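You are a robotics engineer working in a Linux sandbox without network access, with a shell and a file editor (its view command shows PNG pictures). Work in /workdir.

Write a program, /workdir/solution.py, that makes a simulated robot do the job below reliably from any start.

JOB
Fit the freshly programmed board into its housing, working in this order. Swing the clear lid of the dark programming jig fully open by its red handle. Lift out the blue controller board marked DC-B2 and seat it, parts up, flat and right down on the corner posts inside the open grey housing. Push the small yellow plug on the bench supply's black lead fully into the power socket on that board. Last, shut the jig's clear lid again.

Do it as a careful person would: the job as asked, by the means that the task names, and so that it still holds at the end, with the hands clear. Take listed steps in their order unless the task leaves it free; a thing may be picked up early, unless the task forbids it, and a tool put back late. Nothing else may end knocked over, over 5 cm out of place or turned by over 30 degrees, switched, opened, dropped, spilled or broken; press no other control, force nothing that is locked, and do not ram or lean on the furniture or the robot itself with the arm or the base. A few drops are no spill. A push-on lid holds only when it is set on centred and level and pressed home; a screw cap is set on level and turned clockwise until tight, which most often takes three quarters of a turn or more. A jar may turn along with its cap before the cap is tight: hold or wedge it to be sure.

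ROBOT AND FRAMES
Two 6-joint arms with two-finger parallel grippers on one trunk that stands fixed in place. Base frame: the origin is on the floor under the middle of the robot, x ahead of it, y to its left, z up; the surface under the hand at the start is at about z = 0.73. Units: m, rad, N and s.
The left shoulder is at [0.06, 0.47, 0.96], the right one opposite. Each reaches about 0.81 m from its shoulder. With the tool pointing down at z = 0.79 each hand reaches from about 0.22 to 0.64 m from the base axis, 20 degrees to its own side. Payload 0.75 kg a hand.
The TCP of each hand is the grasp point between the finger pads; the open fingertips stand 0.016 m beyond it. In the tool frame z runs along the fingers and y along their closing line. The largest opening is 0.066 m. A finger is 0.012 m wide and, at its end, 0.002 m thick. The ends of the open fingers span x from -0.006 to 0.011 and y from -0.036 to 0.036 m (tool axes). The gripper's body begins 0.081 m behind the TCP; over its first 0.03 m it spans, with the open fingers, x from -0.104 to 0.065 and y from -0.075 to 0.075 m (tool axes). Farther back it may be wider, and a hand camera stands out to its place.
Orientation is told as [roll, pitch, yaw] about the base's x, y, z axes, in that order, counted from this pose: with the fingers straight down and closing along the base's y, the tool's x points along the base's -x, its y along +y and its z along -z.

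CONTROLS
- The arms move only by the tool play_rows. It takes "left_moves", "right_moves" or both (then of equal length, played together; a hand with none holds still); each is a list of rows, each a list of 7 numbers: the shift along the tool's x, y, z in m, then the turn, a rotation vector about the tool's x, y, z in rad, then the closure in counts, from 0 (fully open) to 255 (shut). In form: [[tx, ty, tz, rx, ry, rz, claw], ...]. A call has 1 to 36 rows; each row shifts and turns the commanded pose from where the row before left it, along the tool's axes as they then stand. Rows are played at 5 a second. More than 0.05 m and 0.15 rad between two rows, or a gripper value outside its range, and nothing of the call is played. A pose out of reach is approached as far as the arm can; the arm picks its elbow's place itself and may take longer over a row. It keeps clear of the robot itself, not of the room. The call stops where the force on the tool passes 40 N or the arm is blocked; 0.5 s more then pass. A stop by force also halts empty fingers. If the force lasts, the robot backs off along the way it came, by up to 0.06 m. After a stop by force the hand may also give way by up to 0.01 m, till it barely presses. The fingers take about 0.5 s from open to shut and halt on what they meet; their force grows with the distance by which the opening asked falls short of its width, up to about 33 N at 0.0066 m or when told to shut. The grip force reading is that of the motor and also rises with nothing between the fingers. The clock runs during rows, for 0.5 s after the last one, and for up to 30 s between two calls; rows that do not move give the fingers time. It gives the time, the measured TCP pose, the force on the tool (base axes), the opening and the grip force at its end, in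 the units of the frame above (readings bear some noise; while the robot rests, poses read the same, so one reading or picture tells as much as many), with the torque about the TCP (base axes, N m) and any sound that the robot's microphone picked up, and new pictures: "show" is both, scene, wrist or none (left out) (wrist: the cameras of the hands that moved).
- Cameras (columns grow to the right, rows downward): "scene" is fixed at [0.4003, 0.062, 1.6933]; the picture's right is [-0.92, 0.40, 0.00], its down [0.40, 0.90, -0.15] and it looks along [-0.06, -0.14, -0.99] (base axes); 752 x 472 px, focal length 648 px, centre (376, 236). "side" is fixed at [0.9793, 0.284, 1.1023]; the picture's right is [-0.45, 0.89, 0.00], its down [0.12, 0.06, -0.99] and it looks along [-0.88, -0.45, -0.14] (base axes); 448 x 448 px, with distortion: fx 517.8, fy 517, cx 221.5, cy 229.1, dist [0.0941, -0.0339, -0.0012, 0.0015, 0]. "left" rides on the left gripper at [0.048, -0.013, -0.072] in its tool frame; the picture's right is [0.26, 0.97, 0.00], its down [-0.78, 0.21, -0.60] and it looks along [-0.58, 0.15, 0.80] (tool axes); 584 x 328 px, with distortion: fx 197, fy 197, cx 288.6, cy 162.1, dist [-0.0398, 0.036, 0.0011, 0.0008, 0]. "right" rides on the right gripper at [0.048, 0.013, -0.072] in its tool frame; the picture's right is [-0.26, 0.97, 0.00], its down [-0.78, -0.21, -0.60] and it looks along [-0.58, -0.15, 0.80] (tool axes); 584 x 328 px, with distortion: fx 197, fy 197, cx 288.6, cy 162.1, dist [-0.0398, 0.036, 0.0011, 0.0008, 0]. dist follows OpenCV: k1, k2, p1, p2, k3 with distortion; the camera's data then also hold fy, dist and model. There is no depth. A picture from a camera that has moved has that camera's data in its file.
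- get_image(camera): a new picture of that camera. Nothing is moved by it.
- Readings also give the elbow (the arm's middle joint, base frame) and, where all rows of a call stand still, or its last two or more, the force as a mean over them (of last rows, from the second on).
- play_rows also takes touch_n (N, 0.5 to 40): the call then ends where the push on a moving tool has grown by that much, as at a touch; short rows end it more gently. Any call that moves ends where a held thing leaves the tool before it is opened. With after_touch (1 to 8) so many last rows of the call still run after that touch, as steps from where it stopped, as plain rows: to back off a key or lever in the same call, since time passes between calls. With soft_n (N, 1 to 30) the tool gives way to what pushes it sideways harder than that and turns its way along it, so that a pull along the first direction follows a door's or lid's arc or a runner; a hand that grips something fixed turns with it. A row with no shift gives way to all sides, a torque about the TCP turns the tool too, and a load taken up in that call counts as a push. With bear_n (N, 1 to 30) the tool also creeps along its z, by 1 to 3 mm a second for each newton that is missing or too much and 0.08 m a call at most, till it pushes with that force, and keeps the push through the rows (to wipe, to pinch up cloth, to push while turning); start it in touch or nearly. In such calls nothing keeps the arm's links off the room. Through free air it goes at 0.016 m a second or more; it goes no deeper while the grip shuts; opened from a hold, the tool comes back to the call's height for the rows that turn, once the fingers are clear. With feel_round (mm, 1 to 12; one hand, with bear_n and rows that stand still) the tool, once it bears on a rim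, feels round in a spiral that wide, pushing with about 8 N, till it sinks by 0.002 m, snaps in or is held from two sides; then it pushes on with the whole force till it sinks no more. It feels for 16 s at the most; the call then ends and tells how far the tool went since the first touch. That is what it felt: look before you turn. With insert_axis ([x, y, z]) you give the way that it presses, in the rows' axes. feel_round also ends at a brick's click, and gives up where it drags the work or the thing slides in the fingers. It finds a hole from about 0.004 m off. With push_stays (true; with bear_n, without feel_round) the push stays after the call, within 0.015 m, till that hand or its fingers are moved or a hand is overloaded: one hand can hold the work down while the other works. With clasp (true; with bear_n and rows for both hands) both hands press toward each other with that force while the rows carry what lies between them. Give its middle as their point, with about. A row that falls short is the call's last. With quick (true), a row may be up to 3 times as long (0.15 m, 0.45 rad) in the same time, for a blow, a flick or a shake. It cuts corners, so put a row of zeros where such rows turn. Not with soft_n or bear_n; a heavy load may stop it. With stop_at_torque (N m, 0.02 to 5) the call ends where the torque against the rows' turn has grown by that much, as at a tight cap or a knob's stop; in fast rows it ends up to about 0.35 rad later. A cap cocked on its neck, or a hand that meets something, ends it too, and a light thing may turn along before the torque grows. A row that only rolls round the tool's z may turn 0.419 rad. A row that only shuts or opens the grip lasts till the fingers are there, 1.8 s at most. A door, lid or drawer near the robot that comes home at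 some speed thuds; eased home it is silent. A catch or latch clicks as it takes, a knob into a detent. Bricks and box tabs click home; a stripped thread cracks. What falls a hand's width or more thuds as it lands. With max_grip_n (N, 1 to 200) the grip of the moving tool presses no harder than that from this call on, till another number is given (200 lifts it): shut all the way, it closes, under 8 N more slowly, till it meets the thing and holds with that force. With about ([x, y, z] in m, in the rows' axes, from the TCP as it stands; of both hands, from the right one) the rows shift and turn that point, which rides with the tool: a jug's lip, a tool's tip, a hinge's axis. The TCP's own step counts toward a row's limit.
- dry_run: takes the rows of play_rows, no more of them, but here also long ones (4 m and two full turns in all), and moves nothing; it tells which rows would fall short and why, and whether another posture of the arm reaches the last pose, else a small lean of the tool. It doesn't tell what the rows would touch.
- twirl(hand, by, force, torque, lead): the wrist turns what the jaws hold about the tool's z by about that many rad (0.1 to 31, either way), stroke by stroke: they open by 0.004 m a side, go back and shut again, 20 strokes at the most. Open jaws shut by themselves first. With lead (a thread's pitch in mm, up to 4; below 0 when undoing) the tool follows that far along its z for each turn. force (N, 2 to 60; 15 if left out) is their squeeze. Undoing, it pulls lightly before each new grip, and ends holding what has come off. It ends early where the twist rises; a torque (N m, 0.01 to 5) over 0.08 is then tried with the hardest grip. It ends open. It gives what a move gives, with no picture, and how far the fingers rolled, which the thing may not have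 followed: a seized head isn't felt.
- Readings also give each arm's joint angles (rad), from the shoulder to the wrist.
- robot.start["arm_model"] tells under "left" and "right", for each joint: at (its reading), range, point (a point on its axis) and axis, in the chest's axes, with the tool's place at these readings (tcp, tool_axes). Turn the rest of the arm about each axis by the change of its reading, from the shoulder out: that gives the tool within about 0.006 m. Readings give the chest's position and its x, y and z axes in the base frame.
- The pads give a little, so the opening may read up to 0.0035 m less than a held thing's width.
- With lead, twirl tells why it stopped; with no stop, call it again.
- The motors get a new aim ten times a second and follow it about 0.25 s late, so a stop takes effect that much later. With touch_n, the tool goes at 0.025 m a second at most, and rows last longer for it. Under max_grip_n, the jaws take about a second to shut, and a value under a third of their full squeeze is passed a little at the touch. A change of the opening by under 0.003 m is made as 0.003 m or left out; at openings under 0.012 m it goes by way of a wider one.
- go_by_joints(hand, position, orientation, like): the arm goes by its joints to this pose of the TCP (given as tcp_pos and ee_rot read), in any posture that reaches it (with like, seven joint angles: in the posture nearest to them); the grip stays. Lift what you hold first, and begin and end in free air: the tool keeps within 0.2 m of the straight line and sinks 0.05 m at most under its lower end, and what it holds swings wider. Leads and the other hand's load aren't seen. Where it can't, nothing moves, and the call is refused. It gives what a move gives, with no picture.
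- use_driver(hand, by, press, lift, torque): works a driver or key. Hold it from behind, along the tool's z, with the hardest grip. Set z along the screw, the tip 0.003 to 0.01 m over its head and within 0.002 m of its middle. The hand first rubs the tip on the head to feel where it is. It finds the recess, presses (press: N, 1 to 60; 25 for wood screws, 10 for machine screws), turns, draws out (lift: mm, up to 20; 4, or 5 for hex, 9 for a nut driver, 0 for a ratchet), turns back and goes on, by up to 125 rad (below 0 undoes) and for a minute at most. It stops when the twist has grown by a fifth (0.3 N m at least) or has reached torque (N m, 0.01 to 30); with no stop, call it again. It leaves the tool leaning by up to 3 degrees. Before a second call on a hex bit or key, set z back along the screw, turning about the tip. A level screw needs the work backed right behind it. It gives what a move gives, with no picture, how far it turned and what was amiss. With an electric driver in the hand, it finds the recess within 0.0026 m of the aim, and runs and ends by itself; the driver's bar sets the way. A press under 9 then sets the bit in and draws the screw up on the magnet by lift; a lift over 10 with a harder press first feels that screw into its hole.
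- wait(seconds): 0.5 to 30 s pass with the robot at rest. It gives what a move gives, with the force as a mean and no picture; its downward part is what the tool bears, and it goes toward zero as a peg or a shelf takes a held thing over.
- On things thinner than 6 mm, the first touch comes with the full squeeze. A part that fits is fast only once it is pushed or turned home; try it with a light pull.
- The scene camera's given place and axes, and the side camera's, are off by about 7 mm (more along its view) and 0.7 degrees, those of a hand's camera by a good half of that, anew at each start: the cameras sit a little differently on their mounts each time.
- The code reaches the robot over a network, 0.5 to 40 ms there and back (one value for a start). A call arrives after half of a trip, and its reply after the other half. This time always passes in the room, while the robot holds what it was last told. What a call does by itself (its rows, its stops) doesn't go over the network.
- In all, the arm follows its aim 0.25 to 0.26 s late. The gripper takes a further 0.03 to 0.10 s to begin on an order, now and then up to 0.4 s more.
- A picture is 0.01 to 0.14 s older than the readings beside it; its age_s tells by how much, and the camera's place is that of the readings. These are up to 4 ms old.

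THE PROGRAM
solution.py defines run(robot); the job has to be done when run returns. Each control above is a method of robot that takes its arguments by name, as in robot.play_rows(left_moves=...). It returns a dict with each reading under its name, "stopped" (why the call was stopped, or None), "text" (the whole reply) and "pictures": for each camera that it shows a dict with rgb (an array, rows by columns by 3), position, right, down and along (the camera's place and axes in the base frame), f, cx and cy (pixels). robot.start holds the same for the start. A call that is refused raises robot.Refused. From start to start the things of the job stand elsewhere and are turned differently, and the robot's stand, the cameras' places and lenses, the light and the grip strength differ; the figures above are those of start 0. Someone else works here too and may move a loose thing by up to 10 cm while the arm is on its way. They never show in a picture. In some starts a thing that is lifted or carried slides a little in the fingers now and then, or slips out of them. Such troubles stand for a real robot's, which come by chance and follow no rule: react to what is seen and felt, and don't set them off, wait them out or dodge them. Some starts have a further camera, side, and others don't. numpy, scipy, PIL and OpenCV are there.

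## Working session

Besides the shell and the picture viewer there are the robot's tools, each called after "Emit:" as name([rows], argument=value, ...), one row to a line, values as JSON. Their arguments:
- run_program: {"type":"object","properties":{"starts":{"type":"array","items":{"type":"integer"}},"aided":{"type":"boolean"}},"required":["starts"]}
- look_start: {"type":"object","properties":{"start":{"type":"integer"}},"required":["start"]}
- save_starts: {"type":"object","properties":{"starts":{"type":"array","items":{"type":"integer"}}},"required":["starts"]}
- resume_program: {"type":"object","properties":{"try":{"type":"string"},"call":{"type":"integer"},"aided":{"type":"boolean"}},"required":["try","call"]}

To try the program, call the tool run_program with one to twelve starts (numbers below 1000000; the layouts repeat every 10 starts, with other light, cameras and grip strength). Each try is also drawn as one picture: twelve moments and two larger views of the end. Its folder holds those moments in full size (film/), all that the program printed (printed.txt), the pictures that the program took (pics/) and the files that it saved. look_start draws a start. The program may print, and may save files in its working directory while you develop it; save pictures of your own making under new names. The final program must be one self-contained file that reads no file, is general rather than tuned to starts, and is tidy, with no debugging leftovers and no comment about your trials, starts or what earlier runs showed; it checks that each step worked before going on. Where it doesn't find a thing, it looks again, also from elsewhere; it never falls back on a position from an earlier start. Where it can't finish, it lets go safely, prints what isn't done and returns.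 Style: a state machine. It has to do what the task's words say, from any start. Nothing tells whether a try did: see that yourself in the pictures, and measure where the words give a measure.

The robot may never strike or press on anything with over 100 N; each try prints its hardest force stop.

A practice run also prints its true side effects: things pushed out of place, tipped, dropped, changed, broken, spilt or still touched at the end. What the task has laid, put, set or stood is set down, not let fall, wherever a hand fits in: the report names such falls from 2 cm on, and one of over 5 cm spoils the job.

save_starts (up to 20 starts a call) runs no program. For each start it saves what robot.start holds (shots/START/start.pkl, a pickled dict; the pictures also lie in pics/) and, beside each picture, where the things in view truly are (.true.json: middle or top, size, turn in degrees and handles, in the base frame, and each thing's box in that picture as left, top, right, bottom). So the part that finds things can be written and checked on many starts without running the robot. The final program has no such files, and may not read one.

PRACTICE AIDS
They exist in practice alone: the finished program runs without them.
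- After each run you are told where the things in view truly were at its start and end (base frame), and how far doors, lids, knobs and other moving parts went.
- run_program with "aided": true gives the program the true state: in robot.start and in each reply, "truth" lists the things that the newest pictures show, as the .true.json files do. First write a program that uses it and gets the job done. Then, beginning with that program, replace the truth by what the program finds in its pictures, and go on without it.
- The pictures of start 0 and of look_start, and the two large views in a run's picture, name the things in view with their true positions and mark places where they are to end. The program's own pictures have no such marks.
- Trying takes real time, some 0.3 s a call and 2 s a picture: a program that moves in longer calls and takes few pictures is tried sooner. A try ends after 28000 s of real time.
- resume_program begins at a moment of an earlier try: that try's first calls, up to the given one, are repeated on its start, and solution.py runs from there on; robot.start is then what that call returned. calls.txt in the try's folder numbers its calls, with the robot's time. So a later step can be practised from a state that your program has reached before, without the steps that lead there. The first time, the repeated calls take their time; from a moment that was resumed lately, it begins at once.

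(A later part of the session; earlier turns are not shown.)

```bash
cd /workdir; cat src/10_geometry.py src/30_models.py
```

```text
"""Moves the programmed board from its jig into its housing, plugs the supply lead in and shuts the jig."""
from collections import Counter
from contextlib import suppress

import cv2
import numpy as np
from scipy import ndimage
from scipy.spatial.transform import Rotation

DEG = np.pi / 180
EX, EY, UP = np.eye(3)
TABLE = 0.73


# ---------------------------------------------------------------- geometry

def unit(v):
    v = np.asarray(v, float)
    return v / np.maximum(np.linalg.norm(v, axis=-1, keepdims=True), 1e-12)


def turn(vector):
    return Rotation.from_rotvec(vector).as_matrix()


def turn_vector(matrix):
    return Rotation.from_matrix(matrix).as_rotvec()


def square(matrix):
    """The nearest true rotation."""
    return Rotation.from_matrix(matrix).as_matrix()


def pose(rotation, place):
    T = np.eye(4)
    T[:3, :3], T[:3, 3] = rotation, place
    return T


def inverse(T):
    return np.linalg.inv(T)


def carry(T, points):
    return np.asarray(points, float) @ T[:3, :3].T + T[:3, 3]


def shifted(T, offset):
    return pose(T[:3, :3], T[:3, 3] + offset)


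def offset(T, step):
    """The pose moved along its own axes."""
    return pose(T[:3, :3], carry(T, step))


def swing(point, vector):
    """The motion that turns by a rotation vector about a point."""
    R = turn(vector)
    return pose(R, point - R @ np.asarray(point, float))


def level(place, yaw):
    return pose(turn(UP * yaw), place)


def yaw_of(T):
    return np.arctan2(T[1, 0], T[0, 0])


def wrap(angle):
    return (angle + np.pi) % (2 * np.pi) - np.pi


def tool(place, heading, lean, roll=0.0):
    """Tool pose whose fingers lean from straight down toward a heading (degrees)."""
    R = turn(UP * heading * DEG) @ turn(EX * roll * DEG) @ turn(-EY * lean * DEG)
    return pose(R @ np.diag([-1.0, 1.0, -1.0]), place)


def between(A, B, step, angle):
    """Evenly spaced poses from A (left out) to B."""
    w, d = turn_vector(A[:3, :3].T @ B[:3, :3]), B[:3, 3] - A[:3, 3]
    n = max(1, int(np.ceil(max(np.linalg.norm(d) / step, np.linalg.norm(w) / angle))))
    return [pose(A[:3, :3] @ turn(w * k / n), A[:3, 3] + d * k / n) for k in range(1, n + 1)]


def grid(*axes):
    return np.stack(np.meshgrid(*axes, indexing="ij"), -1).reshape(-1, len(axes))


# ---------------------------------------------------------------- what the things look like

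LIGHTER = np.array([1.0, 1.0, 1.0]) / 3
BLUER = np.array([-0.75, -0.25, 1.0])
GREENER = np.array([-0.4, 1.0, -0.6])
REDDER = np.array([1.0, -0.8, -0.2])
YELLOWER = np.array([0.2, 0.8, -1.0])

# The board's frame lies on its top face: x toward the socket's end, y toward the lettering.
SOCKET = np.array([0.030, -0.002, 0.0105])
# The jig's frame lies on the table under the board: x along the hinge, y toward the handle.
JIG_TOP, NEST = 0.0705, 0.089
HINGE = np.array([0.0, -0.0806, 0.112])
HANDLE = np.array([0.0, 0.056, 0.1425])
LID_OPEN = 95
# The middle line of the handle's arch, from the middle of its bar.
ARCH = np.array([(x, 0, np.interp(abs(x), [0, 0.012, 0.022, 0.030, 0.035, 0.0395],
                                  [0, -0.0005, -0.002, -0.0053, -0.0115, -0.0275]))
                 for x in (-0.039, -0.037, -0.035, -0.03, -0.022, -0.012, 0, 0.012, 0.022, 0.03, 0.035, 0.037, 0.039)])
# The housing's frame lies on the table under its middle, x along its length.
RIM, SEAT = 0.032, 0.013
# The plug's frame lies on its axis where it is pinched, z toward the lead; its body as (z, radius).
PLUG_PROFILE = [(-0.021, 0.0048), (-0.019, 0.0065), (0.005, 0.0065), (0.015, 0.0039)]
FOOT = np.array([0, 0, -0.021])
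# How high the foot stands over the socket when they first touch, and how far the pads draw the plug as they shut.
TOUCH_GAP, DRAWN_IN = 0.0012, np.array([-0.0017, 0, 0.0024])

# Boxes that the hands keep clear of, as ranges along x, y and z of the thing's frame.
JIG_SOLIDS = [((-0.1, 0.1), (-0.1, 0.1), (0, JIG_TOP)), ((-0.095, 0.095), (-0.095, -0.07), (0, 0.118)),
              ((-0.078, -0.065), (0.054, 0.066), (0, 0.108)), ((0.065, 0.078), (0.054, 0.066), (0, 0.108))]
LID_SOLIDS = [((-0.08, 0.08), (-0.08, 0.07), (0.107, 0.116)), ((-0.055, 0.055), (-0.04, 0.04), (0.09, 0.116)),
              ((-0.045, 0.045), (0.05, 0.062), (0.11, 0.148))]
WALLS = [((-0.065, -0.0618), (-0.05, 0.05), (0, RIM)), ((0.0618, 0.065), (-0.05, 0.05), (0, RIM)),
         ((-0.065, 0.065), (-0.05, -0.0468), (0, RIM)), ((-0.065, 0.065), (0.0468, 0.05), (0, RIM))]
BOARD_CORNERS = grid([-0.05, 0.05], [-0.035, 0.035], [-0.002, 0])


def lid_pose(jig, angle):
    """Where the frame of the shut lid, which is that of the jig, has got to at an angle in degrees."""
    return jig @ swing(HINGE, EX * angle * DEG)


def finger_points(points, side, opening):
    return np.asarray(points, float) * [1, side, 1] + EY * side * opening / 2


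def finger_shape(opening):
    """The outline of the fingertips in the tool's frame."""
    shape = Shape(0.0012)
    near, far = np.array([0.008, 0.0007, 0.016]), np.array([-0.001, 0, 0.015])
    for side in (-1, 1):
        for a, b, inward in ((near, near + 0.03 * np.array([0.22, 0.40, -1]), (-1, -1, -1)),
                             (far, far + 0.03 * np.array([-0.37, 0.10, -1]), (1, 1, 0)),
                             (near, far, (0, 1, -1))):
            shape.edge(*finger_points([a, b], side, opening), finger_points(inward, side, 0), -5 * LIGHTER)
    return shape


def finger_hulls(opening):
    """Convex pieces that together hold the fingers, in the tool's frame."""
    blade = [(0.008, 0, 0.016), (0.008, 0.001, 0.016), (-0.001, 0, 0.015),
             (0.021, 0.025, -0.045), (0.021, 0.005, -0.045), (-0.024, 0.005, -0.045), (-0.024, 0.025, -0.045)]
    root = [(0.020, 0.005, -0.040), (0.020, 0.030, -0.038), (0.020, 0.041, -0.046), (0.015, 0.045, -0.07),
            (0.015, 0.005, -0.07), (-0.024, 0.005, -0.045), (-0.024, 0.045, -0.07), (-0.024, 0.005, -0.07)]
    return [finger_points(piece, side, opening) for side in (-1, 1) for piece in (blade, root)]


def finger_cloud(openings):
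    """Points on the outside of the fingers at these openings, in the tool's frame."""
    blade = [(x0 + share * x1, 0.001 + 0.024 * share, 0.016 - 0.061 * share)
             for share in np.linspace(0, 1, 9) for x0, x1 in ((0.008, 0.013), (0.0035, -0.005), (-0.001, -0.023))]
    return np.vstack([finger_points(blade, side, opening) for side in (-1, 1) for opening in openings])


def finger_depth(points, opening):
    """How deep points in the tool's frame lie in the way of the fingers, as they come and then shut."""
    x, y, back = points[:, 0], abs(points[:, 1]), 0.016 - points[:, 2]
    inner = np.where(back < 0.022, 0.008, opening / 2)
    return np.min([back, 0.008 + 0.22 * back - x, x + 0.001 + 0.37 * back,
                   y - inner, opening / 2 + 0.001 + 0.4 * back - y], 0)


# Points on the gripper's body and camera, in the tool's frame.
GRIPPER_CLOUD = np.vstack([grid([-0.025, 0.025], np.linspace(-0.075, 0.075, 9), [-0.081, -0.111]),
                           grid([-0.104, -0.08, -0.055], np.linspace(-0.03, 0.03, 4), [-0.081, -0.111]),
                           grid([0.045, 0.065], np.linspace(-0.035, 0.035, 4), [-0.075, -0.105])])


def block(shape, xs, ys, zs, tone):
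    """A box of one tone: its foot where a wall faces the camera, its top edge elsewhere."""
    shape.rectangle(xs, ys, zs[0], tone, walls=1)
    shape.rectangle(xs, ys, zs[1], tone, walls=-1)
    shape.box(xs, ys, zs)


def board_shape(socket=True):
    shape = Shape(0.002)
    for z, walls in ((-0.0016, 1), (0, -1)):
        shape.rectangle((-0.05, 0.05), (-0.035, 0.035), z, 3 * BLUER, 0.002, walls, "lrf", outline=not z)
    shape.edge((-0.034, -0.0255, 0), (0.034, -0.0255, 0), UP - EY, 3 * GREENER, EY)
    shape.rectangle((-0.035, 0.035), (-0.0335, -0.0255), 0.0098, 4 * GREENER, outline=True, sides="lrb")
    shape.edge((-0.034, -0.0255, 0.0098), (0.034, -0.0255, 0.0098), -EY, 4 * LIGHTER, UP, outline=True)
    shape.box((-0.035, 0.035), (-0.0335, -0.0255), (0, 0.0098))
    if socket:
        shape.spacing = 0.0012
        x, y, z = SOCKET
        block(shape, (x - 0.0065, x + 0.0065), (y - 0.0065, y + 0.0065), (0, z), -2 * BLUER - 2 * LIGHTER)
        for angle in np.arange(8) * np.pi / 4:
            out, side = turn(UP * angle)[:, :2].T
            shape.edge(SOCKET + 0.0045 * out - 0.001 * side, SOCKET + 0.0045 * out + 0.001 * side,
                       -out, 2 * LIGHTER, UP)
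    return shape


def guides(shape, z, tone):
    """The tops of the four angles that hold the board's corners."""
    for x in (-1, 1):
        for y in (-1, 1):
            shape.edge((0.054 * x, 0.026 * y, z), (0.054 * x, 0.040 * y, z), EX, tone, UP, 0.004)
            shape.edge((0.041 * x, 0.0393 * y, z), (0.055 * x, 0.0393 * y, z), EY, tone, UP, 0.004)


class HandleShape(Shape):
    """The red arch as a string of beads, whose outline depends on the view."""

    RADIUS = 0.0048

    def __init__(self):
        super().__init__()
        self.beads = np.vstack([np.linspace(a, b, int(np.linalg.norm(b - a) / 0.0015) + 1, endpoint=False)
                                for a, b in zip(ARCH, ARCH[1:])])

    def visible(self, view, M):
        eye, angles = inverse(M)[:3, 3], np.arange(24)[:, None, None] * np.pi / 12
        sight = unit(self.beads - eye)
        side = unit(np.cross(sight, EY))
        out = np.cos(angles) * side + np.sin(angles) * np.cross(sight, side)
        points, along = (self.beads + self.RADIUS * out).reshape(-1, 3), np.cross(sight, out).reshape(-1, 3)
        gaps = np.linalg.norm(np.cross(unit(points - eye)[:, None], self.beads - eye), axis=2)
        rim = (gaps.min(1) > 0.99 * self.RADIUS) & (points[:, 2] > ARCH[0, 2] + 0.003)
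        self.rows = [[*point, *tangent, *-normal, 0, 0, 0, *(2 * REDDER), 0]
                     for point, tangent, normal in zip(points[rim], along[rim], out.reshape(-1, 3)[rim])]
        return super().visible(view, M)


def jig_shape(shut):
    shape = Shape(0.005)
    xs, ys = (-0.099, 0.099), (-0.099, 0.0795)
    shape.rectangle((-0.095, 0.095), (-0.094, 0.075), 0.005, 3 * BLUER, 0.006, 1, "lrb")
    shape.rectangle(xs, ys, JIG_TOP, 2.5 * BLUER, 0.006, -1, "lrb", outline=True)
    shape.rectangle(xs, ys, JIG_TOP, 2 * BLUER - LIGHTER, 0.006, 0, "f", outline=True)
    shape.box(xs, ys, (0.02, JIG_TOP))
    shape.spacing = 0.003
    for x in (-0.0715, 0.0715):
        shape.rectangle((x - 0.006, x + 0.006), (0.054, 0.066), 0.1075, 4 * LIGHTER)
    guides(shape, 0.093, 4 * LIGHTER)
    if shut:
        shape.add(board_shape(socket=False), NEST, 2.2)
        shape.edge(HANDLE - 0.03 * EX, HANDLE + 0.03 * EX, (0, 0, 0), 1.5 * REDDER, width=0.01)
        for side in (-1, 1):
            shape.outline += 2 * [(HANDLE + [-0.04, 0.005 * side, 0], HANDLE + [0.04, 0.005 * side, 0],
                                   -side * EY, 2 * REDDER)]
    return shape


def housing_shape(empty):
    shape = Shape(0.003)
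    xs, ys = (-0.065, 0.065), (-0.05, 0.05)
    shape.rectangle(xs, ys, 0.0025, 3 * BLUER, 0.003, 1, outline=True)
    shape.rectangle(xs, ys, RIM, 3 * BLUER, 0.003, -1, outline=True)
    shape.rectangle((-0.0618, 0.0618), (-0.0468, 0.0468), RIM, -4 * LIGHTER, 0.003, outline=True)
    guides(shape, 0.0168, 6 * LIGHTER)
    if empty:
        shape.rectangle((-0.0383, 0.0383), (-0.022, 0.022), 0.0106, 6 * LIGHTER, 0.002)
    for wall in WALLS:
        shape.box(*wall)
    return shape


def seated_shape():
    """The board as far as the housing's walls let it be seen."""
    shape = board_shape()
    for xs, ys, _ in WALLS:
        shape.box(xs, ys, (-SEAT, RIM - SEAT + 0.002))
    return shape


class PlugShape(Shape):
    """The plug's round yellow body, whose outline depends on the view."""

    def __init__(self):
        super().__init__(0.0012)
        angles = np.arange(16) * np.pi / 8
        self.skin = np.array([(r * np.cos(a), r * np.sin(a), z) for z, r in PLUG_PROFILE for a in angles])

    def visible(self, view, M):
        seen = carry(M, self.skin)
        flat = (seen[:, :2] / np.maximum(seen[:, 2:], 1e-3)).astype(np.float32)
        corners = self.skin[cv2.convexHull(flat, returnPoints=False).ravel()]
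        self.rows = []
        for a, b in zip(corners, np.roll(corners, 1, 0)):
            self.edge(a, b, unit(self.skin.mean(0) - (a + b) / 2), 3 * YELLOWER)
        return super().visible(view, M)
```

```bash
cd /workdir; cat src/20_vision.py; cat dev/tail.py dev/build.sh dev/s.sh dev/jumps.py dev/ld.py
```

```text
# ---------------------------------------------------------------- pictures

class View:
    """One picture with its lens and the camera's pose in the room."""

    def __init__(self, picture):
        self.rgb = np.asarray(picture["rgb"], np.float32)
        axes = np.array([picture["right"], picture["down"], picture["along"]], float).T
        self.pose = pose(square(axes), picture["position"])
        self.focal = np.array([picture["f"], picture.get("fy", picture["f"])], float)
        self.centre = np.array([picture["cx"], picture["cy"]], float)
        self.dist = np.array(picture.get("dist", np.zeros(5)), float)
        self.free = np.ones(self.rgb.shape[:2], np.float32)
        self.free[:2] = self.free[-2:] = self.free[:, :2] = self.free[:, -2:] = 0

    def project(self, points):
        """Pixels of points that are given in the camera's frame."""
        points = np.asarray(points, float)
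        x, y = np.moveaxis(np.clip(points[..., :2] / np.maximum(points[..., 2:], 1e-4), -4, 4), -1, 0)
        k1, k2, p1, p2, k3 = self.dist
        r = np.minimum(x * x + y * y, 3.5)
        gain = 1 + r * (k1 + r * (k2 + r * k3))
        bent = [x * gain + 2 * p1 * x * y + p2 * (r + 2 * x * x),
                y * gain + 2 * p2 * x * y + p1 * (r + 2 * y * y)]
        return np.stack(bent, -1) * self.focal + self.centre

    def ray(self, pixels):
        """Directions in the room in which these pixels look."""
        pixels = np.asarray(pixels, float)
        flat = (pixels - self.centre) / self.focal
        for _ in range(20):
            rays = np.concatenate([flat, np.ones(flat.shape[:-1] + (1,))], -1)
            flat = flat + 0.7 * (pixels - self.project(rays)) / self.focal
        return unit(rays) @ self.pose[:3, :3].T

    def pixels(self, points):
        """Pixels of points that are given in the room's frame."""
        return self.project(carry(inverse(self.pose), points))

    def meet(self, pixel, height):
        """The point at a height that a pixel looks at."""
        ray = self.ray(pixel)
        return self.pose[:3, 3] + ray * (height - self.pose[2, 3]) / min(ray[2], -0.02)

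    def logs(self, blur=0.8):
        return np.log(cv2.GaussianBlur(self.rgb, (0, 0), blur) + 12)

    def cover(self, corners, margin=2):
        """Marks the hull of these points in the room as hiding what lies behind it."""
        hull = cv2.convexHull(np.round(self.pixels(corners)).astype(np.int32))
        cv2.fillPoly(self.free, [hull], 0)
        cv2.polylines(self.free, [hull], True, 0, 2 * margin + 1)


def sample(image, pixels):
    """Values of an image at pixels of any array shape."""
    flat = np.asarray(pixels, np.float32).reshape(-1, 2)
    table = np.pad(flat, ((0, -len(flat) % 512), (0, 0))).reshape(-1, 512, 2)
    values = cv2.remap(image, table, None, cv2.INTER_LINEAR, borderMode=cv2.BORDER_REPLICATE)
    return values.reshape((-1,) + image.shape[2:])[:len(flat)].reshape(pixels.shape[:-1] + image.shape[2:])


class Shape:
    """A thing as the colour edges that it shows and the boxes that may hide them."""

    def __init__(self, spacing=0.003):
        self.spacing, self.rows, self.boxes, self.outline = spacing, [], [], []

    def edge(self, a, b, inward, tone, face=(0, 0, 0), width=0.0, outline=False):
        """Toward `inward` the colour changes by `tone`.

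        With a width it is a stripe of that tone, or a round rod if it has no `inward`.
        """
        a, b = np.array(a, float), np.array(b, float)
        n = max(2, int(round(np.linalg.norm(b - a) / self.spacing)))
        for share in (np.arange(n) + 0.5) / n:
            self.rows.append([*(a + share * (b - a)), *unit(b - a), *inward, *face, *tone, width])
        if outline:
            self.outline.append((a, b, np.array(inward, float), np.array(tone, float)))

    def rectangle(self, xs, ys, z, tone, trim=0.001, walls=False, sides="lrbf", **options):
        (x0, x1), (y0, y1) = xs, ys
        edges = {"l": ((x0, y0 + trim, z), (x0, y1 - trim, z), EX),
                 "r": ((x1, y0 + trim, z), (x1, y1 - trim, z), -EX),
                 "b": ((x0 + trim, y0, z), (x1 - trim, y0, z), EY),
                 "f": ((x0 + trim, y1, z), (x1 - trim, y1, z), -EY)}
        for a, b, inward in (edges[side] for side in sides):
            if walls:
                self.edge(a, b, inward + walls * UP, tone, -walls * inward, **options)
            else:
                self.edge(a, b, inward, tone, UP, **options)

    def box(self, xs, ys, zs):
        self.boxes.append(np.array([xs, ys, zs], float).T)

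    def add(self, other, lift, gain=1.0):
        """Takes in another shape, raised by `lift`, whose colours show `gain` times weaker."""
        rise = UP * lift
        self.rows += [[*(row[:3] + rise), *row[3:12], *(gain * np.array(row[12:15])), row[15]] for row in other.rows]
        self.outline += [(a + rise, b + rise, inward, gain * tone) for a, b, inward, tone in other.outline]
        self.boxes += [box + rise for box in other.boxes]
        return self

    def visible(self, view, M):
        """The rows that the camera sees with the shape at M in its frame."""
        rows = np.array(self.rows)
        sight = inverse(M)[:3, 3] - rows[:, :3]
        facing = np.sum(unit(sight) * rows[:, 9:12], 1)
        seen = (facing > 0.03) | ~rows[:, 9:12].any(1)
        for box in self.boxes:
            ends = (box[:, None] - rows[:, :3]) / np.where(abs(sight) < 1e-9, 1e-9, sight)
            enter, leave = ends.min(0).max(1), ends.max(0).min(1)
            seen &= (leave - np.maximum(enter, 0)) * np.linalg.norm(sight, axis=1) < 0.0007
        points = carry(M, rows[:, :3])
        return rows[seen & (points[:, 2] > 0.01) & (sample(view.free, view.project(points)) > 0.99)]


def edge_profiles(view, rows, M, reach):
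    """How well each edge point matches the picture at offsets across the edge."""
    def seen_at(offset):
        return view.project(carry(M, rows[:, :3] + offset))

    pixels = seen_at(0)
    along = unit(seen_at(1e-4 * rows[:, 3:6]) - pixels)
    across = along[:, ::-1] * [1, -1]
    rod = unit(np.cross(rows[:, 3:6], inverse(M)[:3, 3] - rows[:, :3]))
    inward = np.where(rows[:, 6:9].any(1, keepdims=True), rows[:, 6:9], rod)
    scale = np.sum((seen_at(1e-4 * inward) - pixels) * across, 1) / 1e-4
    across = across * np.where(scale < 0, -1, 1)[:, None]
    steps = np.arange(-reach - 13, reach + 14)
    line = pixels[:, None] + steps[:, None] * across[:, None]
    colours = sum(sample(view.rgb, line + k * along[:, None]) for k in (-1.2, 0, 1.2)) / 3
    mean = ndimage.gaussian_filter1d(colours, 4.0, 1) + 12
    change = 4 * ndimage.gaussian_filter1d(colours, 1.1, 1, order=1)
    stripe = np.clip(np.round(0.3 * rows[:, 15] * abs(scale)), 1, 7) * (rows[:, 15] > 0)
    for size in np.unique(stripe[stripe > 0]):
        bend = ndimage.gaussian_filter1d(colours[stripe == size], size + 0.2, 1, order=2, truncate=6)
        change[stripe == size] = -3 * (size + 0.2) ** 2 * bend
    match = np.einsum("nsc,nc->ns", change / mean, rows[:, 12:15]) * (sample(view.free, line) > 0.99)
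    return pixels, across, match[:, 12:-12]


def edge_matches(view, shape, T, reach):
    """For each visible edge point: its place, the nearest matching edge and that one's strength."""
    M = inverse(view.pose) @ T
    rows = shape.visible(view, M)
    if len(rows) < 4:
        return None
    pixels, across, match = edge_profiles(view, rows, M, reach)
    offsets = np.arange(-reach, reach + 1)
    left, middle, right = match[:, :-2], match[:, 1:-1], match[:, 2:]
    merit = np.tanh(0.5 * middle) * ((middle >= left) & (middle > right)) * np.exp(-0.3 * (offsets / reach) ** 2)
    best = np.arange(len(rows)), merit.argmax(1)
    bend = np.maximum(2 * middle[best] - left[best] - right[best], 1e-6)
    found = offsets[best[1]] + np.clip(0.5 * (right[best] - left[best]) / bend, -0.5, 0.5)
    strength = np.clip(1.5 * middle[best] - 0.5, 0, 1) * (merit[best] > 0)

    def misses(trial):
        seen = view.project(carry(inverse(view.pose) @ trial, rows[:, :3]))
        return found - np.sum((seen - pixels) * across, 1)

    return misses, strength


def track(views, shape, T, spread, reaches=(10, 6, 4, 3, 2), prior=None):
    """Fits the shape's pose to the edges in the pictures.

    `spread` gives the expected shift and turn from the prior, along the shape's own axes.
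    Returns the pose and the share of the visible edge points that match.
    """
    prior = T if prior is None else prior
    firm = 1 / np.asarray(spread, float) ** 2
    for reach in reaches:
        matches = [match for view in views if (match := edge_matches(view, shape, T, reach))]
        if not matches:
            return T, 0.0
        strength = np.concatenate([weights for _, weights in matches])
        for _ in range(3):
            miss, *nudged = (np.concatenate([misses(T @ pose(turn(e[3:]), e[:3])) for misses, _ in matches])
                             for e in 1e-5 * np.eye(7, 6, -1))
            J = (miss - np.array(nudged)).T / 1e-5
            weight = strength / (1 + (miss / (0.3 * reach)) ** 2) ** 2 / (0.5 + 0.3 * reach) ** 2
            off = inverse(T) @ prior
            pull = np.r_[off[:3, 3], turn_vector(off[:3, :3])]
            step = np.linalg.solve(J.T * weight @ J + np.diag(firm), J.T @ (weight * miss) + firm * pull)
            T = T @ pose(turn(step[3:]), step[:3])
    return T, float(np.sum(strength * np.exp(-0.5 * (miss / 1.2) ** 2)) / max(len(miss), 30))


def search(view, shape, middle, reach, yaws, keep=5, cell=0.0025):
    """Level poses around `middle` at which the shape's outline best matches the picture."""
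    size = max(np.abs(np.r_[a[:2], b[:2]]).max() for a, b, _, _ in shape.outline)
    inner, border = int(reach / cell), int(size / cell) + 2
    axis = np.arange(-inner - border, inner + border + 1) * cell
    plane = grid(axis, axis, [0]).reshape(len(axis), -1, 3)
    logs, found = view.logs(), []
    for yaw in yaws:
        frame = level(middle, yaw)
        total, length, planes = 0.0, 0, {}
        for a, b, inward, tone in shape.outline:
            if a[2] not in planes:
                pixels = view.pixels(carry(frame, plane + UP * a[2]))
                planes[a[2]] = sample(logs, pixels), sample(view.free, pixels) > 0.99
            colours, free = planes[a[2]]
            k = int(abs(inward[1]) > abs(inward[0]))
            tones = colours @ tone.astype(np.float32) * np.float32(np.sign(inward[k]))
            change = np.clip(np.roll(tones, -1, k) - np.roll(tones, 1, k), 0, 1)
            change *= np.roll(free, -1, k) & np.roll(free, 1, k)
            n = max(1, int(np.linalg.norm(b - a) / cell))
            change = ndimage.uniform_filter1d(ndimage.maximum_filter1d(change, 2, k), n, 1 - k)
            i, j = border + np.round((a + b)[:2] / 2 / cell).astype(int)
            total = total + n * change[i:i + 2 * inner + 1, j:j + 2 * inner + 1]
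            length += n
        total = ndimage.gaussian_filter(total / length, 0.7)
        peaks = np.argwhere(total == ndimage.maximum_filter(total, 9))
        for i, j in peaks[np.argsort(-total[tuple(peaks.T)])[:keep]]:
            found.append((total[i, j], level(carry(frame, [(i - inner) * cell, (j - inner) * cell, 0]), yaw)))
    best = []
    for _, T in sorted(found, key=lambda item: -item[0]):
        if len(best) < keep and all(np.linalg.norm(T[:3, 3] - B[:3, 3]) > 0.012
                                    or abs(wrap(yaw_of(T) - yaw_of(B))) > 12 * DEG for B in best):
            best.append(T)
    return best


def find(view, shape, guess, reach, turns, spread, least):
    """The best match of a shape near a guess, also turned by these degrees, or None."""
    best, match = track([view], shape, guess, spread, (14, 10, 6, 4, 3, 2))
    if match < 0.75:
        cell, bar = 0.0025 if reach < 0.08 else 0.004, match + 0.1 * (match >= least)
        for T in search(view, shape, guess[:3, 3], reach, yaw_of(guess) + np.array(turns) * DEG, cell=cell):
            T, score = track([view], shape, T, spread, (8, 5, 4, 3, 2))
            if score > max(match, bar):
                best, match = T, score
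    return best if match >= least else None


def reddest(view, choices):
    """Which of several sets of points lies on red best, and how red it is."""
    red = np.clip(view.logs(1.5) @ np.float32([1, -1.3, 0.3]) - 0.25, 0, 0.7) * view.free
    redness = sample(red, view.pixels(choices)).mean(1)
    return redness.argmax(), redness.max()


def yellow_spots(view, height):
    """Places at a height that show a small patch of a deeper yellow than the bench's."""
    logs = view.logs(0.9)
    red, yellow = logs[..., 0] - logs[..., 1], logs[..., 1] - logs[..., 2]
    deep = yellow > np.percentile(yellow[view.free > 0], 90) + 0.2
    deep &= (red < 0.6 * yellow) & (red > 0.05 * yellow) & (view.free > 0)
    labels, count = ndimage.label(ndimage.binary_dilation(deep, iterations=2))
    spots = []
    for label in range(1, count + 1):
        pixels = np.argwhere(deep & (labels == label))[:, ::-1]
        place = view.meet(pixels.mean(0), height)
        sight = carry(inverse(view.pose), place)
        area = len(pixels) * sight[2] ** 3 / np.linalg.norm(sight) / view.focal.prod()
        if 12e-6 < area < 650e-6:
            spots.append(place)
    return spots


def clutter(view, middle):
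    """1 where the picture shows something else than the bare bench around a place on it."""
    logs = view.logs(0.6)
    light, yellow = logs.mean(2), logs[..., 1] - logs[..., 2]
    around = view.pixels(middle + grid(*[np.linspace(-0.07, 0.07, 15)] * 2, [0]))
    bench = sample(yellow, around) >= np.percentile(sample(yellow, around), 60)
    other = light < np.median(sample(light, around)[bench]) - 0.55
    other |= yellow < 0.45 * np.median(sample(yellow, around)[bench])
    return cv2.GaussianBlur(ndimage.binary_dilation(other | (view.free < 1)).astype(np.float32), (0, 0), 1)


def surroundings(views):
    """Points around the plug, from its frame, at which all views show something else than the bench."""
    points = grid(*[np.arange(-0.06, 0.06, 0.002)] * 2, np.arange(-0.012, 0.06, 0.002))
    points = points[(np.hypot(points[:, 0], points[:, 1]) > 0.011) | (points[:, 2] > 0.018)]
    for view, plug in views:
        points = points[sample(clutter(view, carry(plug, FOOT)), view.pixels(carry(plug, points))) > 0.4]
    return points

# ================= dev harness
import pickle, os, time, traceback, json
np.set_printoptions(precision=1,suppress=True,linewidth=200)
exec(open('/workdir/dev/draw.py').read())
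def tilt_of(T): return np.arccos(np.clip(T[2, 2], -1, 1))
_F=open('dbg.txt','w'); _S=dict(n=0,truth={},pics=0,t0=time.time())
def dbg(*a): print(*a,file=_F,flush=True)
class _Rob:
    def __init__(s,r): s.r=r; s.start=r.start; s.Refused=r.Refused; s.log=[]; s.up(r.start)
    def up(s,r):
        for t in r.get('truth') or []:
            if 'centre' in t: _S['truth'][t['name']]=t
    def __getattr__(s,k):
        def f(**kw):
            r=getattr(s.r,k)(**kw); _S['n']+=1; s.up(r); s.log.append((_S['n'],k,kw,r))
            ex=[(x,r[x]) for x in r if not x.startswith(('left','right','chest','stopped','text','clock','truth','pictures','stops so','taken'))]
            if r.get('stopped') or ex: dbg('  !',_S['n'],k,r.get('stopped'),ex)
            if k=='get_image' and r.get('truth'): dbg('   T',_tr(r['truth']))
            return r
        return f
def _tr(T):
    o=[]
    for t in T:
        n={'programming jig lid':'lid','controller board':'brd','controller housing':'hou','supply lead plug':'plg','programming jig':'jig'}.get(t['name'])
        if n=='lid': o.append(f"lid {t['now']}")
        elif n and 'centre' in t: o.append(f"{n} {','.join(str(int(round(1e3*c))) for c in t['centre'])} y{t['yaw']:.0f} t{t['tilt']}")
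    return ' | '.join(sorted(o))
def _jig(T): return f"{T[:3,3]*1e3} y{yaw_of(T)/DEG:.1f} t{tilt_of(T)/DEG:.1f}"
_follow=Hand.follow
def _f(s,poses,force=None,**k):
    free=force is None; r=_follow(s,poses,force,**k); d=poses[-1][:3,3]-s.place; a=np.linalg.norm(turn_vector(poses[-1][:3,:3]@s.pose[:3,:3].T))
    dbg(_S['n'],s.name[0],'at',s.place*1e3,'miss',d*1e3,f'{a/DEG:.1f}','' if free else f'F{np.array(force,float)} read {np.array(s.reply[s.name+"_wrist_force"])}',f'w{s.opening*1e3:.1f}','' if free else f's{np.linalg.norm(s.read[:3,3]-.2*s.read[:3,2]-s.chain.shoulder):.3f}'); return r
Hand.follow=_f
_grip=Hand.grip
def _g(s,*a,**k): r=_grip(s,*a,**k); dbg(_S['n'],s.name[0],'grip',a,f'w{s.opening*1e3:.1f}',s.reply[s.name+'_grip_force']); return r
Hand.grip=_g
_agree=Hand.agree
def _a(s,*a,**k): r=_agree(s,*a,**k); dbg('   agree',s.name[0],_jig(r),'twist',turn_vector(s.twist)/DEG,'shift',s.shift*1e3); return r
Hand.agree=_a
_VI=View.__init__; _views=[]
def _vi(s,p): _VI(s,p); s.n=_S['n']; s.fits={}; _views.append(s)
View.__init__=_vi
_track=track
def track(views,shape,*a,**k):
    T,m=_track(views,shape,*a,**k)
    for v in views:
        if m>=v.fits.get(id(shape),(0,0,-1))[2] or len(views)>1: v.fits[id(shape)]=(shape,inverse(v.pose)@T,m,v.free.copy()>0)
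    return T,m
def _flush():
    os.makedirs('ov',exist_ok=True)
    for v in _views:
        try: save(f'ov/{v.n:03d}.jpg',overlay(v,[(f[0],f[1],f[3]) for f in v.fits.values()],1.5,text=f'{v.n} '+' '.join(f'{f[2]:.2f}' for f in v.fits.values())))
        except Exception as e: dbg('ov',e)
    dbg('scores',*[f'{v.n}:'+'/'.join(f'{f[2]:.2f}' for f in v.fits.values()) for v in _views if v.fits]); _views.clear()
def run(robot):
    rob=_Rob(robot); cfg=json.load(open('/workdir/dev/cfg.json')); state=cfg.get('state') or 'start'
    if cfg.get('resume'):
        job,state,_S['n']=pickle.load(open(cfg['resume'],'rb')); old=job; rob.start=dict(old['start'],**robot.start); job=Job(rob)
        for h,d in zip(job.hands,old['hands']): h.__dict__.update(d)
        job.__dict__.update({k:(job.hands[v[1]] if isinstance(v,tuple) and v[:1]==('hand',) else v) for k,v in old['job'].items()}); state=cfg.get('state') or state
    else: job=Job(rob)
    _e=job.easiest
    def _ez(c,t):
        t0=time.time(); r=_e(c,t); dbg('   choice',r and [getattr(x,'name',x) for x in r],r and f'{t(*r):.2f}',f'{time.time()-t0:.1f}s'); return r
    job.easiest=_ez
    def wrap_(name):
        f=getattr(job,name)
        def g():
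            keep={k:(('hand',job.hands.index(v)) if isinstance(v,Hand) else v) for k,v in job.__dict__.items() if k not in('robot','hands','shapes','plug_views') and not callable(v) and not isinstance(v,View)}
            pickle.dump((dict(start={k:v for k,v in rob.start.items() if k!='pictures'},job=keep,hands=[{k:v for k,v in h.__dict__.items() if k not in('robot','chain','other')} for h in job.hands]),name,_S['n']),open(f'st_{_S["n"]}_{name}.pkl','wb'))
            dbg('==',name,_S['n'],f'lid {job.lid:.0f}'); _S.setdefault('seq',[]).append(f"{name}@{_S['n']}")
            if name==cfg.get('stop'): raise KeyboardInterrupt
            return f()
        setattr(job,name,g)
    for name in cfg['states']:
        if hasattr(job,name): wrap_(name)
    try: job.run(state)
    except KeyboardInterrupt: pass
    except Exception: dbg(traceback.format_exc()); print(traceback.format_exc()[-500:])
    try:
        rob.get_image(camera='scene'); T=_S['truth']; b,p,h=(T[k] for k in('controller board','supply lead plug','controller housing'))
        B=level(np.array(b['centre']),(b['yaw']+180)*DEG); H=level(np.array(h['centre']),h['yaw']*DEG)
        dbg('END board',carry(inverse(H),b['centre'])*1e3,'t',b['tilt'],'plug',(carry(inverse(B),p['centre'])-[.03,-.002,0])*1e3,'t',p['tilt'],'done',job.done,f"{time.time()-_S['t0']:.0f}s")
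    except Exception as e: dbg('END ?',e)
    dbg('SEQ',*_S.get('seq',[])); _flush()
    if cfg.get('log'): pickle.dump(dict(start=robot.start,log=rob.log),open('log.pkl','wb'))
#!/bin/bash
# build.sh final | build.sh '{"stop":..., "resume":...}'
cd /workdir
if [ "$1" = final ]; then cat src/*.py > solution.py; else
cat src/*.py dev/exp.py dev/tail.py > solution.py
python3 - "$1" <<'P'
import json,sys
c=dict(log=True,states="start survey open_lid check_open find_board take_board seat_board refind_housing put_board_back check_board find_plug take_plug aim_plug feel_socket refind_socket push_plug check_plug shut_lid check_shut finish give_up exp exp2".split()); c.update(json.loads(sys.argv[1] or '{}')); json.dump(c,open('dev/cfg.json','w'))
P
fi
python3 -m py_compile solution.py
#!/bin/bash
# s.sh prefix : summary of all runs with that number
for d in /workdir/runs/$1_*; do echo "## $(basename $d)"; grep '^SEQ' $d/dbg.txt | sed 's/SEQ start@0 survey@0 //; s/_lid/L/g; s/_board/B/g; s/_plug/P/g; s/check/ck/g'; grep '^END\|Error' $d/dbg.txt | sed 's/  */ /g'; grep '^  !' $d/dbg.txt | sed "s/  ! //; s/play_rows //; s/None \[('heard', //; s/)\]//; s/stopped in row [0-9]* //; s/; the commanded.*//; s/the force on the tool passed its limit at //; s/(the readings.*//" | tr '\n' ';' | cut -c1-400; echo; done
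import pickle,glob,sys,numpy as np
for f in sorted(sum((glob.glob(f'runs/{p}*/log.pkl') for p in sys.argv[1:]),[])):
    d=pickle.load(open(f,'rb')); last={}; out=[]
    for n,k,kw,r in [(0,0,0,d['start'])]+d['log']:
        T=[t for t in r.get('truth') or [] if 'centre' in t]; names=[t['name'] for t in T]
        for t in T:
            nm=t['name']; c=np.array(t['centre'])
            if nm in('memory chip','lithium cell') or 'lid' in nm or 'cord' in nm or names.count(nm)>1: continue
            if nm in last and np.linalg.norm((c-last[nm])[:2])>.012 and abs(c[2]-last[nm][2])<.003 and (nm not in('controller board','supply lead plug') or c[2]<.752 or abs(c[2]-.823)<.002): out.append(f'{n}:{nm} {((c-last[nm])*1e3).round()}')
            last[nm]=c
        if r.get('stopped') and 'force' not in r['stopped']: out.append(f"{n}:{r['stopped'][:60]}")
    print(f.split('/')[1],out)
import glob,pickle,json,sys
for _f in sorted(glob.glob('/workdir/src/*.py')): exec(compile(open(_f).read(),_f,'exec'))
np.set_printoptions(precision=4,suppress=True,linewidth=200)
def tilt_of(T): return np.arccos(np.clip(T[2, 2], -1, 1))
def rpose(r,h): return pose(Rotation.from_euler('xyz',r[h+'_ee_rot']).as_matrix()@np.diag([-1.,1,-1]),r[h+'_tcp_pos'])
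def save(f,img): cv2.imwrite(f,np.clip(img,0,255).astype(np.uint8)[...,::-1])
def tile(I,cols):
    h=max(i.shape[0] for i in I); w=max(i.shape[1] for i in I); I=[np.pad(i,((0,h-i.shape[0]),(0,w-i.shape[1]),(0,0))) for i in I]
    while len(I)%cols: I.append(0*I[0])
    return np.vstack([np.hstack(I[i:i+cols]) for i in range(0,len(I),cols)])
exec(open('/workdir/dev/draw.py').read())
def rect(V,M,z,xs,ys,res,g=0.7,step=0.01):
    X,Y=np.meshgrid(np.arange(xs[0],xs[1],res),np.arange(ys[1],ys[0],-res))
    im=(255*(np.clip(sample(V.rgb,V.project(carry(M,np.stack([X,Y,0*X+z],-1)))),0,255)/255)**g).astype(np.uint8)
    for x in np.arange(-30,31)*step:
        for y in np.arange(-30,31)*step: cv2.drawMarker(im,(int(round((x-xs[0])/res)),int(round((ys[1]-y)/res))),(255,0,0) if abs(x*y)>1e-9 else (255,255,0),cv2.MARKER_CROSS,5)
    return im
def truth(s):
    T={}
    for f in glob.glob(f'/workdir/shots/{s}/pics/*.true.json'):
        for t in json.load(open(f))['things']:
            if 'centre' in t: T[t['name']]=t
    return T
def shot(s): return pickle.load(open(f'/workdir/shots/{s}/start.pkl','rb'))
def wrist(r,h,C):
    V=View(r['pictures'][h]); V.pose=rpose(r,h)@C
    for hull in finger_hulls(r[h+'_width']): V.cover(carry(rpose(r,h),hull))
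    return V
def calib(r,h):
    V=View(r['pictures'][h]); C=inverse(rpose(r,h))@V.pose; V.pose=np.eye(4)
    return inverse(track([V],finger_shape(r[h+'_width']),inverse(C),[.005]*3+[.004]*3,(20,14,10,6,4,3,2))[0])
def runlog(run):
    """call number -> last readings merged with that call's pictures"""
    d=pickle.load(open(f'/workdir/runs/{run}/log.pkl','rb')); last=d["start"]; out={0:last}
    for n,k,kw,r in d['log']:
        last=dict(last,**r); out[n]=last
    return out
def bundle(sh,views,fixed=lambda r:False,sig=3.0,reaches=(7,5,4,3,3),minn=8):
    R0=np.array(sh.rows); key=lambda r:(tuple(np.round(r[:3]-(r[:3]@r[3:6])*r[3:6],5)),tuple(np.round(r[3:15],2)))
    keys=list(dict.fromkeys(key(r) for r in R0)); g=np.array([keys.index(key(r)) for r in R0]); nE=len(keys)
    s=np.array([0.02 if fixed(R0[list(g).index(i)]) else sig for i in range(nE)]).repeat(3)
    X=np.zeros((nE,3)); Ms=[M for V,M in views]
    tagged=Shape(); tagged.boxes=sh.boxes; tagged.rows=np.c_[R0,g]
    for reach in reaches:
        A=[];b=[];W=[];G=[];Q=[]
        for vi,(V,_) in enumerate(views):
            M=Ms[vi]; rows=tagged.visible(V,M).copy()
            if not len(rows): continue
            gi=rows[:,16].astype(int); rows[:,:3]+=X[gi]*1e-3
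            px,ac,m=edge_profiles(V,rows,M,reach); mid=m[:,1:-1]; k=mid.argmax(1); n=np.arange(len(k))
            l,c,r=m[n,k],m[n,k+1],m[n,k+2]; f=k-reach+np.clip(.5*(r-l)/np.maximum(2*c-l-r,1e-6),-.5,.5)
            Jr=np.zeros((len(k),3*nE+6*len(views)))
            for j,e in enumerate(np.eye(3)): Jr[n,3*gi+j]=np.sum((V.project(carry(M,rows[:,:3]+1e-4*e))-px)*ac,1)*10
            for j,e in enumerate(1e-5*np.eye(6)): Jr[:,3*nE+6*vi+j]=np.sum((V.project(carry(M@pose(turn(e[3:]),e[:3]),rows[:,:3]))-px)*ac,1)*100
            A.append(Jr);b.append(f);W.append(np.clip(1.5*c-.5,0,1)*(c>=l)*(c>=r));G.append(gi);Q.append(c)
        A=np.vstack(A);b=np.concatenate(b);W=np.concatenate(W);G=np.concatenate(G);Q=np.concatenate(Q); w=W/(1+(b/reach*2)**2)
        P=np.r_[1/s**2,np.tile([1/20**2]*3+[1/50**2]*3,len(views))]*3; x0=np.r_[X.ravel(),np.zeros(6*len(views))]
        for _ in range(5):
            x=np.linalg.solve(A.T*w@A+np.diag(P),A.T@(w*b)-P*x0); e=b-A@x; w=W/(1+(e/(.25*reach))**2)**2
        X+=x[:3*nE].reshape(-1,3)
        for vi in range(len(views)): d=x[3*nE+6*vi:][:6]*1e-3; Ms[vi]=Ms[vi]@pose(turn(d[3:]),d[:3])
    for i,k in enumerate(keys):
        m=G==i
        if m.sum()>=minn: print((np.array(k[0])*1e3).round(1),'xyz'[np.argmax(np.abs(k[1][:3]))],'->',(np.array(k[0])*1e3+X[i]).round(1),int((W[m]>.3).sum()),'/',m.sum(),'r',np.median(Q[m]).round(1),'mad',np.median(abs(e[m])).round(2))
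    return Ms
```

```bash
cd /workdir; ls runs | tail -14; d=$(ls -d runs/028_*77*); ls $d $d/film; dev/s.sh 028; cat dev/d.sh
```

```text
026_start54
026_start63
026_start71
026_start76
027_start54
027_start63
027_start71
027_start76
028_start0
028_start33
028_start4
028_start72
028_start77
028_start78
runs/028_start77:
calls.txt
dbg.txt
film
film.png
log.pkl
ov
pics
printed.txt
solution.py
st_0_start.pkl
st_0_survey.pkl
st_109_aim_plug.pkl
st_120_feel_socket.pkl
st_121_aim_plug.pkl
st_139_feel_socket.pkl
st_139_push_plug.pkl
st_144_check_plug.pkl
st_149_shut_lid.pkl
st_170_check_shut.pkl
st_173_finish.pkl
st_41_check_open.pkl
st_47_take_board.pkl
st_4_open_lid.pkl
st_61_seat_board.pkl
st_86_check_board.pkl
st_91_find_plug.pkl
st_93_take_plug.pkl

runs/028_start77/film:
00_0s.png
01_18s.png
02_44s.png
03_68s.png
04_90s.png
05_108s.png
06_138s.png
07_175s.png
08_220s.png
09_276s.png
10_332s.png
11_360s.png
## 028_start0
openL@4 ck_open@44 takeB@50 seatB@64 ckB@83 findP@88 takeP@90 aimP@107 feel_socket@117 aimP@118 feel_socket@126 aimP@127 feel_socket@135 pushP@135 ckP@142 shutL@147 ck_shut@172 finish@175
END board [-0.7 -0.7 1. ] t 0 plug [-0.3 0.1 25. ] t 0 done 4 852s
138 'snap';169 'click';

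## 028_start33
openL@4 ck_open@42 takeB@48 seatB@65 ckB@91 findP@96 takeP@98 aimP@117 feel_socket@130 pushP@130 ckP@139 shutL@144 ck_shut@167 finish@170
END board [ 0. -0. 1.] t 0 plug [-0.4 -0.4 25. ] t 0 done 4 809s
135 'snap';164 'click';

## 028_start4
openL@4 ck_open@38 takeB@44 seatB@60 ckB@85 findP@90 takeP@92 aimP@109 feel_socket@118 pushP@118 ckP@122 shutL@127 ck_shut@149 finish@152
END board [-2.1 -0.7 1. ] t 0 plug [-0.3 -0.8 25. ] t 0 done 4 696s
118 'snap';146 'click';

## 028_start72
openL@4 ck_open@39 takeB@45 seatB@61 findB@64 takeB@69 seatB@81 ckB@109 findP@114 takeP@116 aimP@133 feel_socket@147 aimP@148 feel_socket@160 aimP@161 feel_socket@172 pushP@172 ckP@180 shutL@185 ck_shut@205 finish@208
END board [-0.7 -0.7 1. ] t 0 plug [ 0.4 -0.7 25. ] t 0 done 4 895s
61 (left hand): the held thing left the tool;176 'snap';201 'click';

## 028_start77
openL@4 ck_open@41 takeB@47 seatB@61 ckB@86 findP@91 takeP@93 aimP@109 feel_socket@120 aimP@121 feel_socket@139 pushP@139 ckP@144 shutL@149 ck_shut@170 finish@173
END board [-2.1 -0.7 1. ] t 0 plug [ 0.4 -0.7 25. ] t 0 done 4 867s
140 'snap';167 'click';

## 028_start78
openL@4 ck_open@41 takeB@47 seatB@62 ckB@86 findP@91 takeP@93 aimP@113 feel_socket@122 pushP@122 ckP@127 shutL@132 ck_shut@156 finish@159
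END board [-1.4 -0. 1. ] t 0 plug [ 0.5 -0.5 25. ] t 0 done 4 751s
123 'snap';153 'click';

#!/bin/bash
# d.sh run [from-regex] [to-regex] [cols] : short dbg
sed -n "/${2:-.}/,/${3:-^scores}/p" /workdir/runs/$1/dbg.txt | sed 's/np.float64//g; s/\[ */[/g; s/  */ /g; s/-0\. /0 /g; s/\([0-9]\)\. /\1 /g; s/\([0-9]\)\.\]/\1]/g' | awk '/^ T /{n=split(substr($0,4),a," \\| "); o=""; for(i=1;i<=n;i++){k=substr(a[i],1,3); if(L[k]!=a[i]){o=o" | "a[i]; L[k]=a[i]}}; if(o!="")print " T"o; next} /grip \(0.066,\)/{next} {print}' | cut -c1-${4:-130}
```

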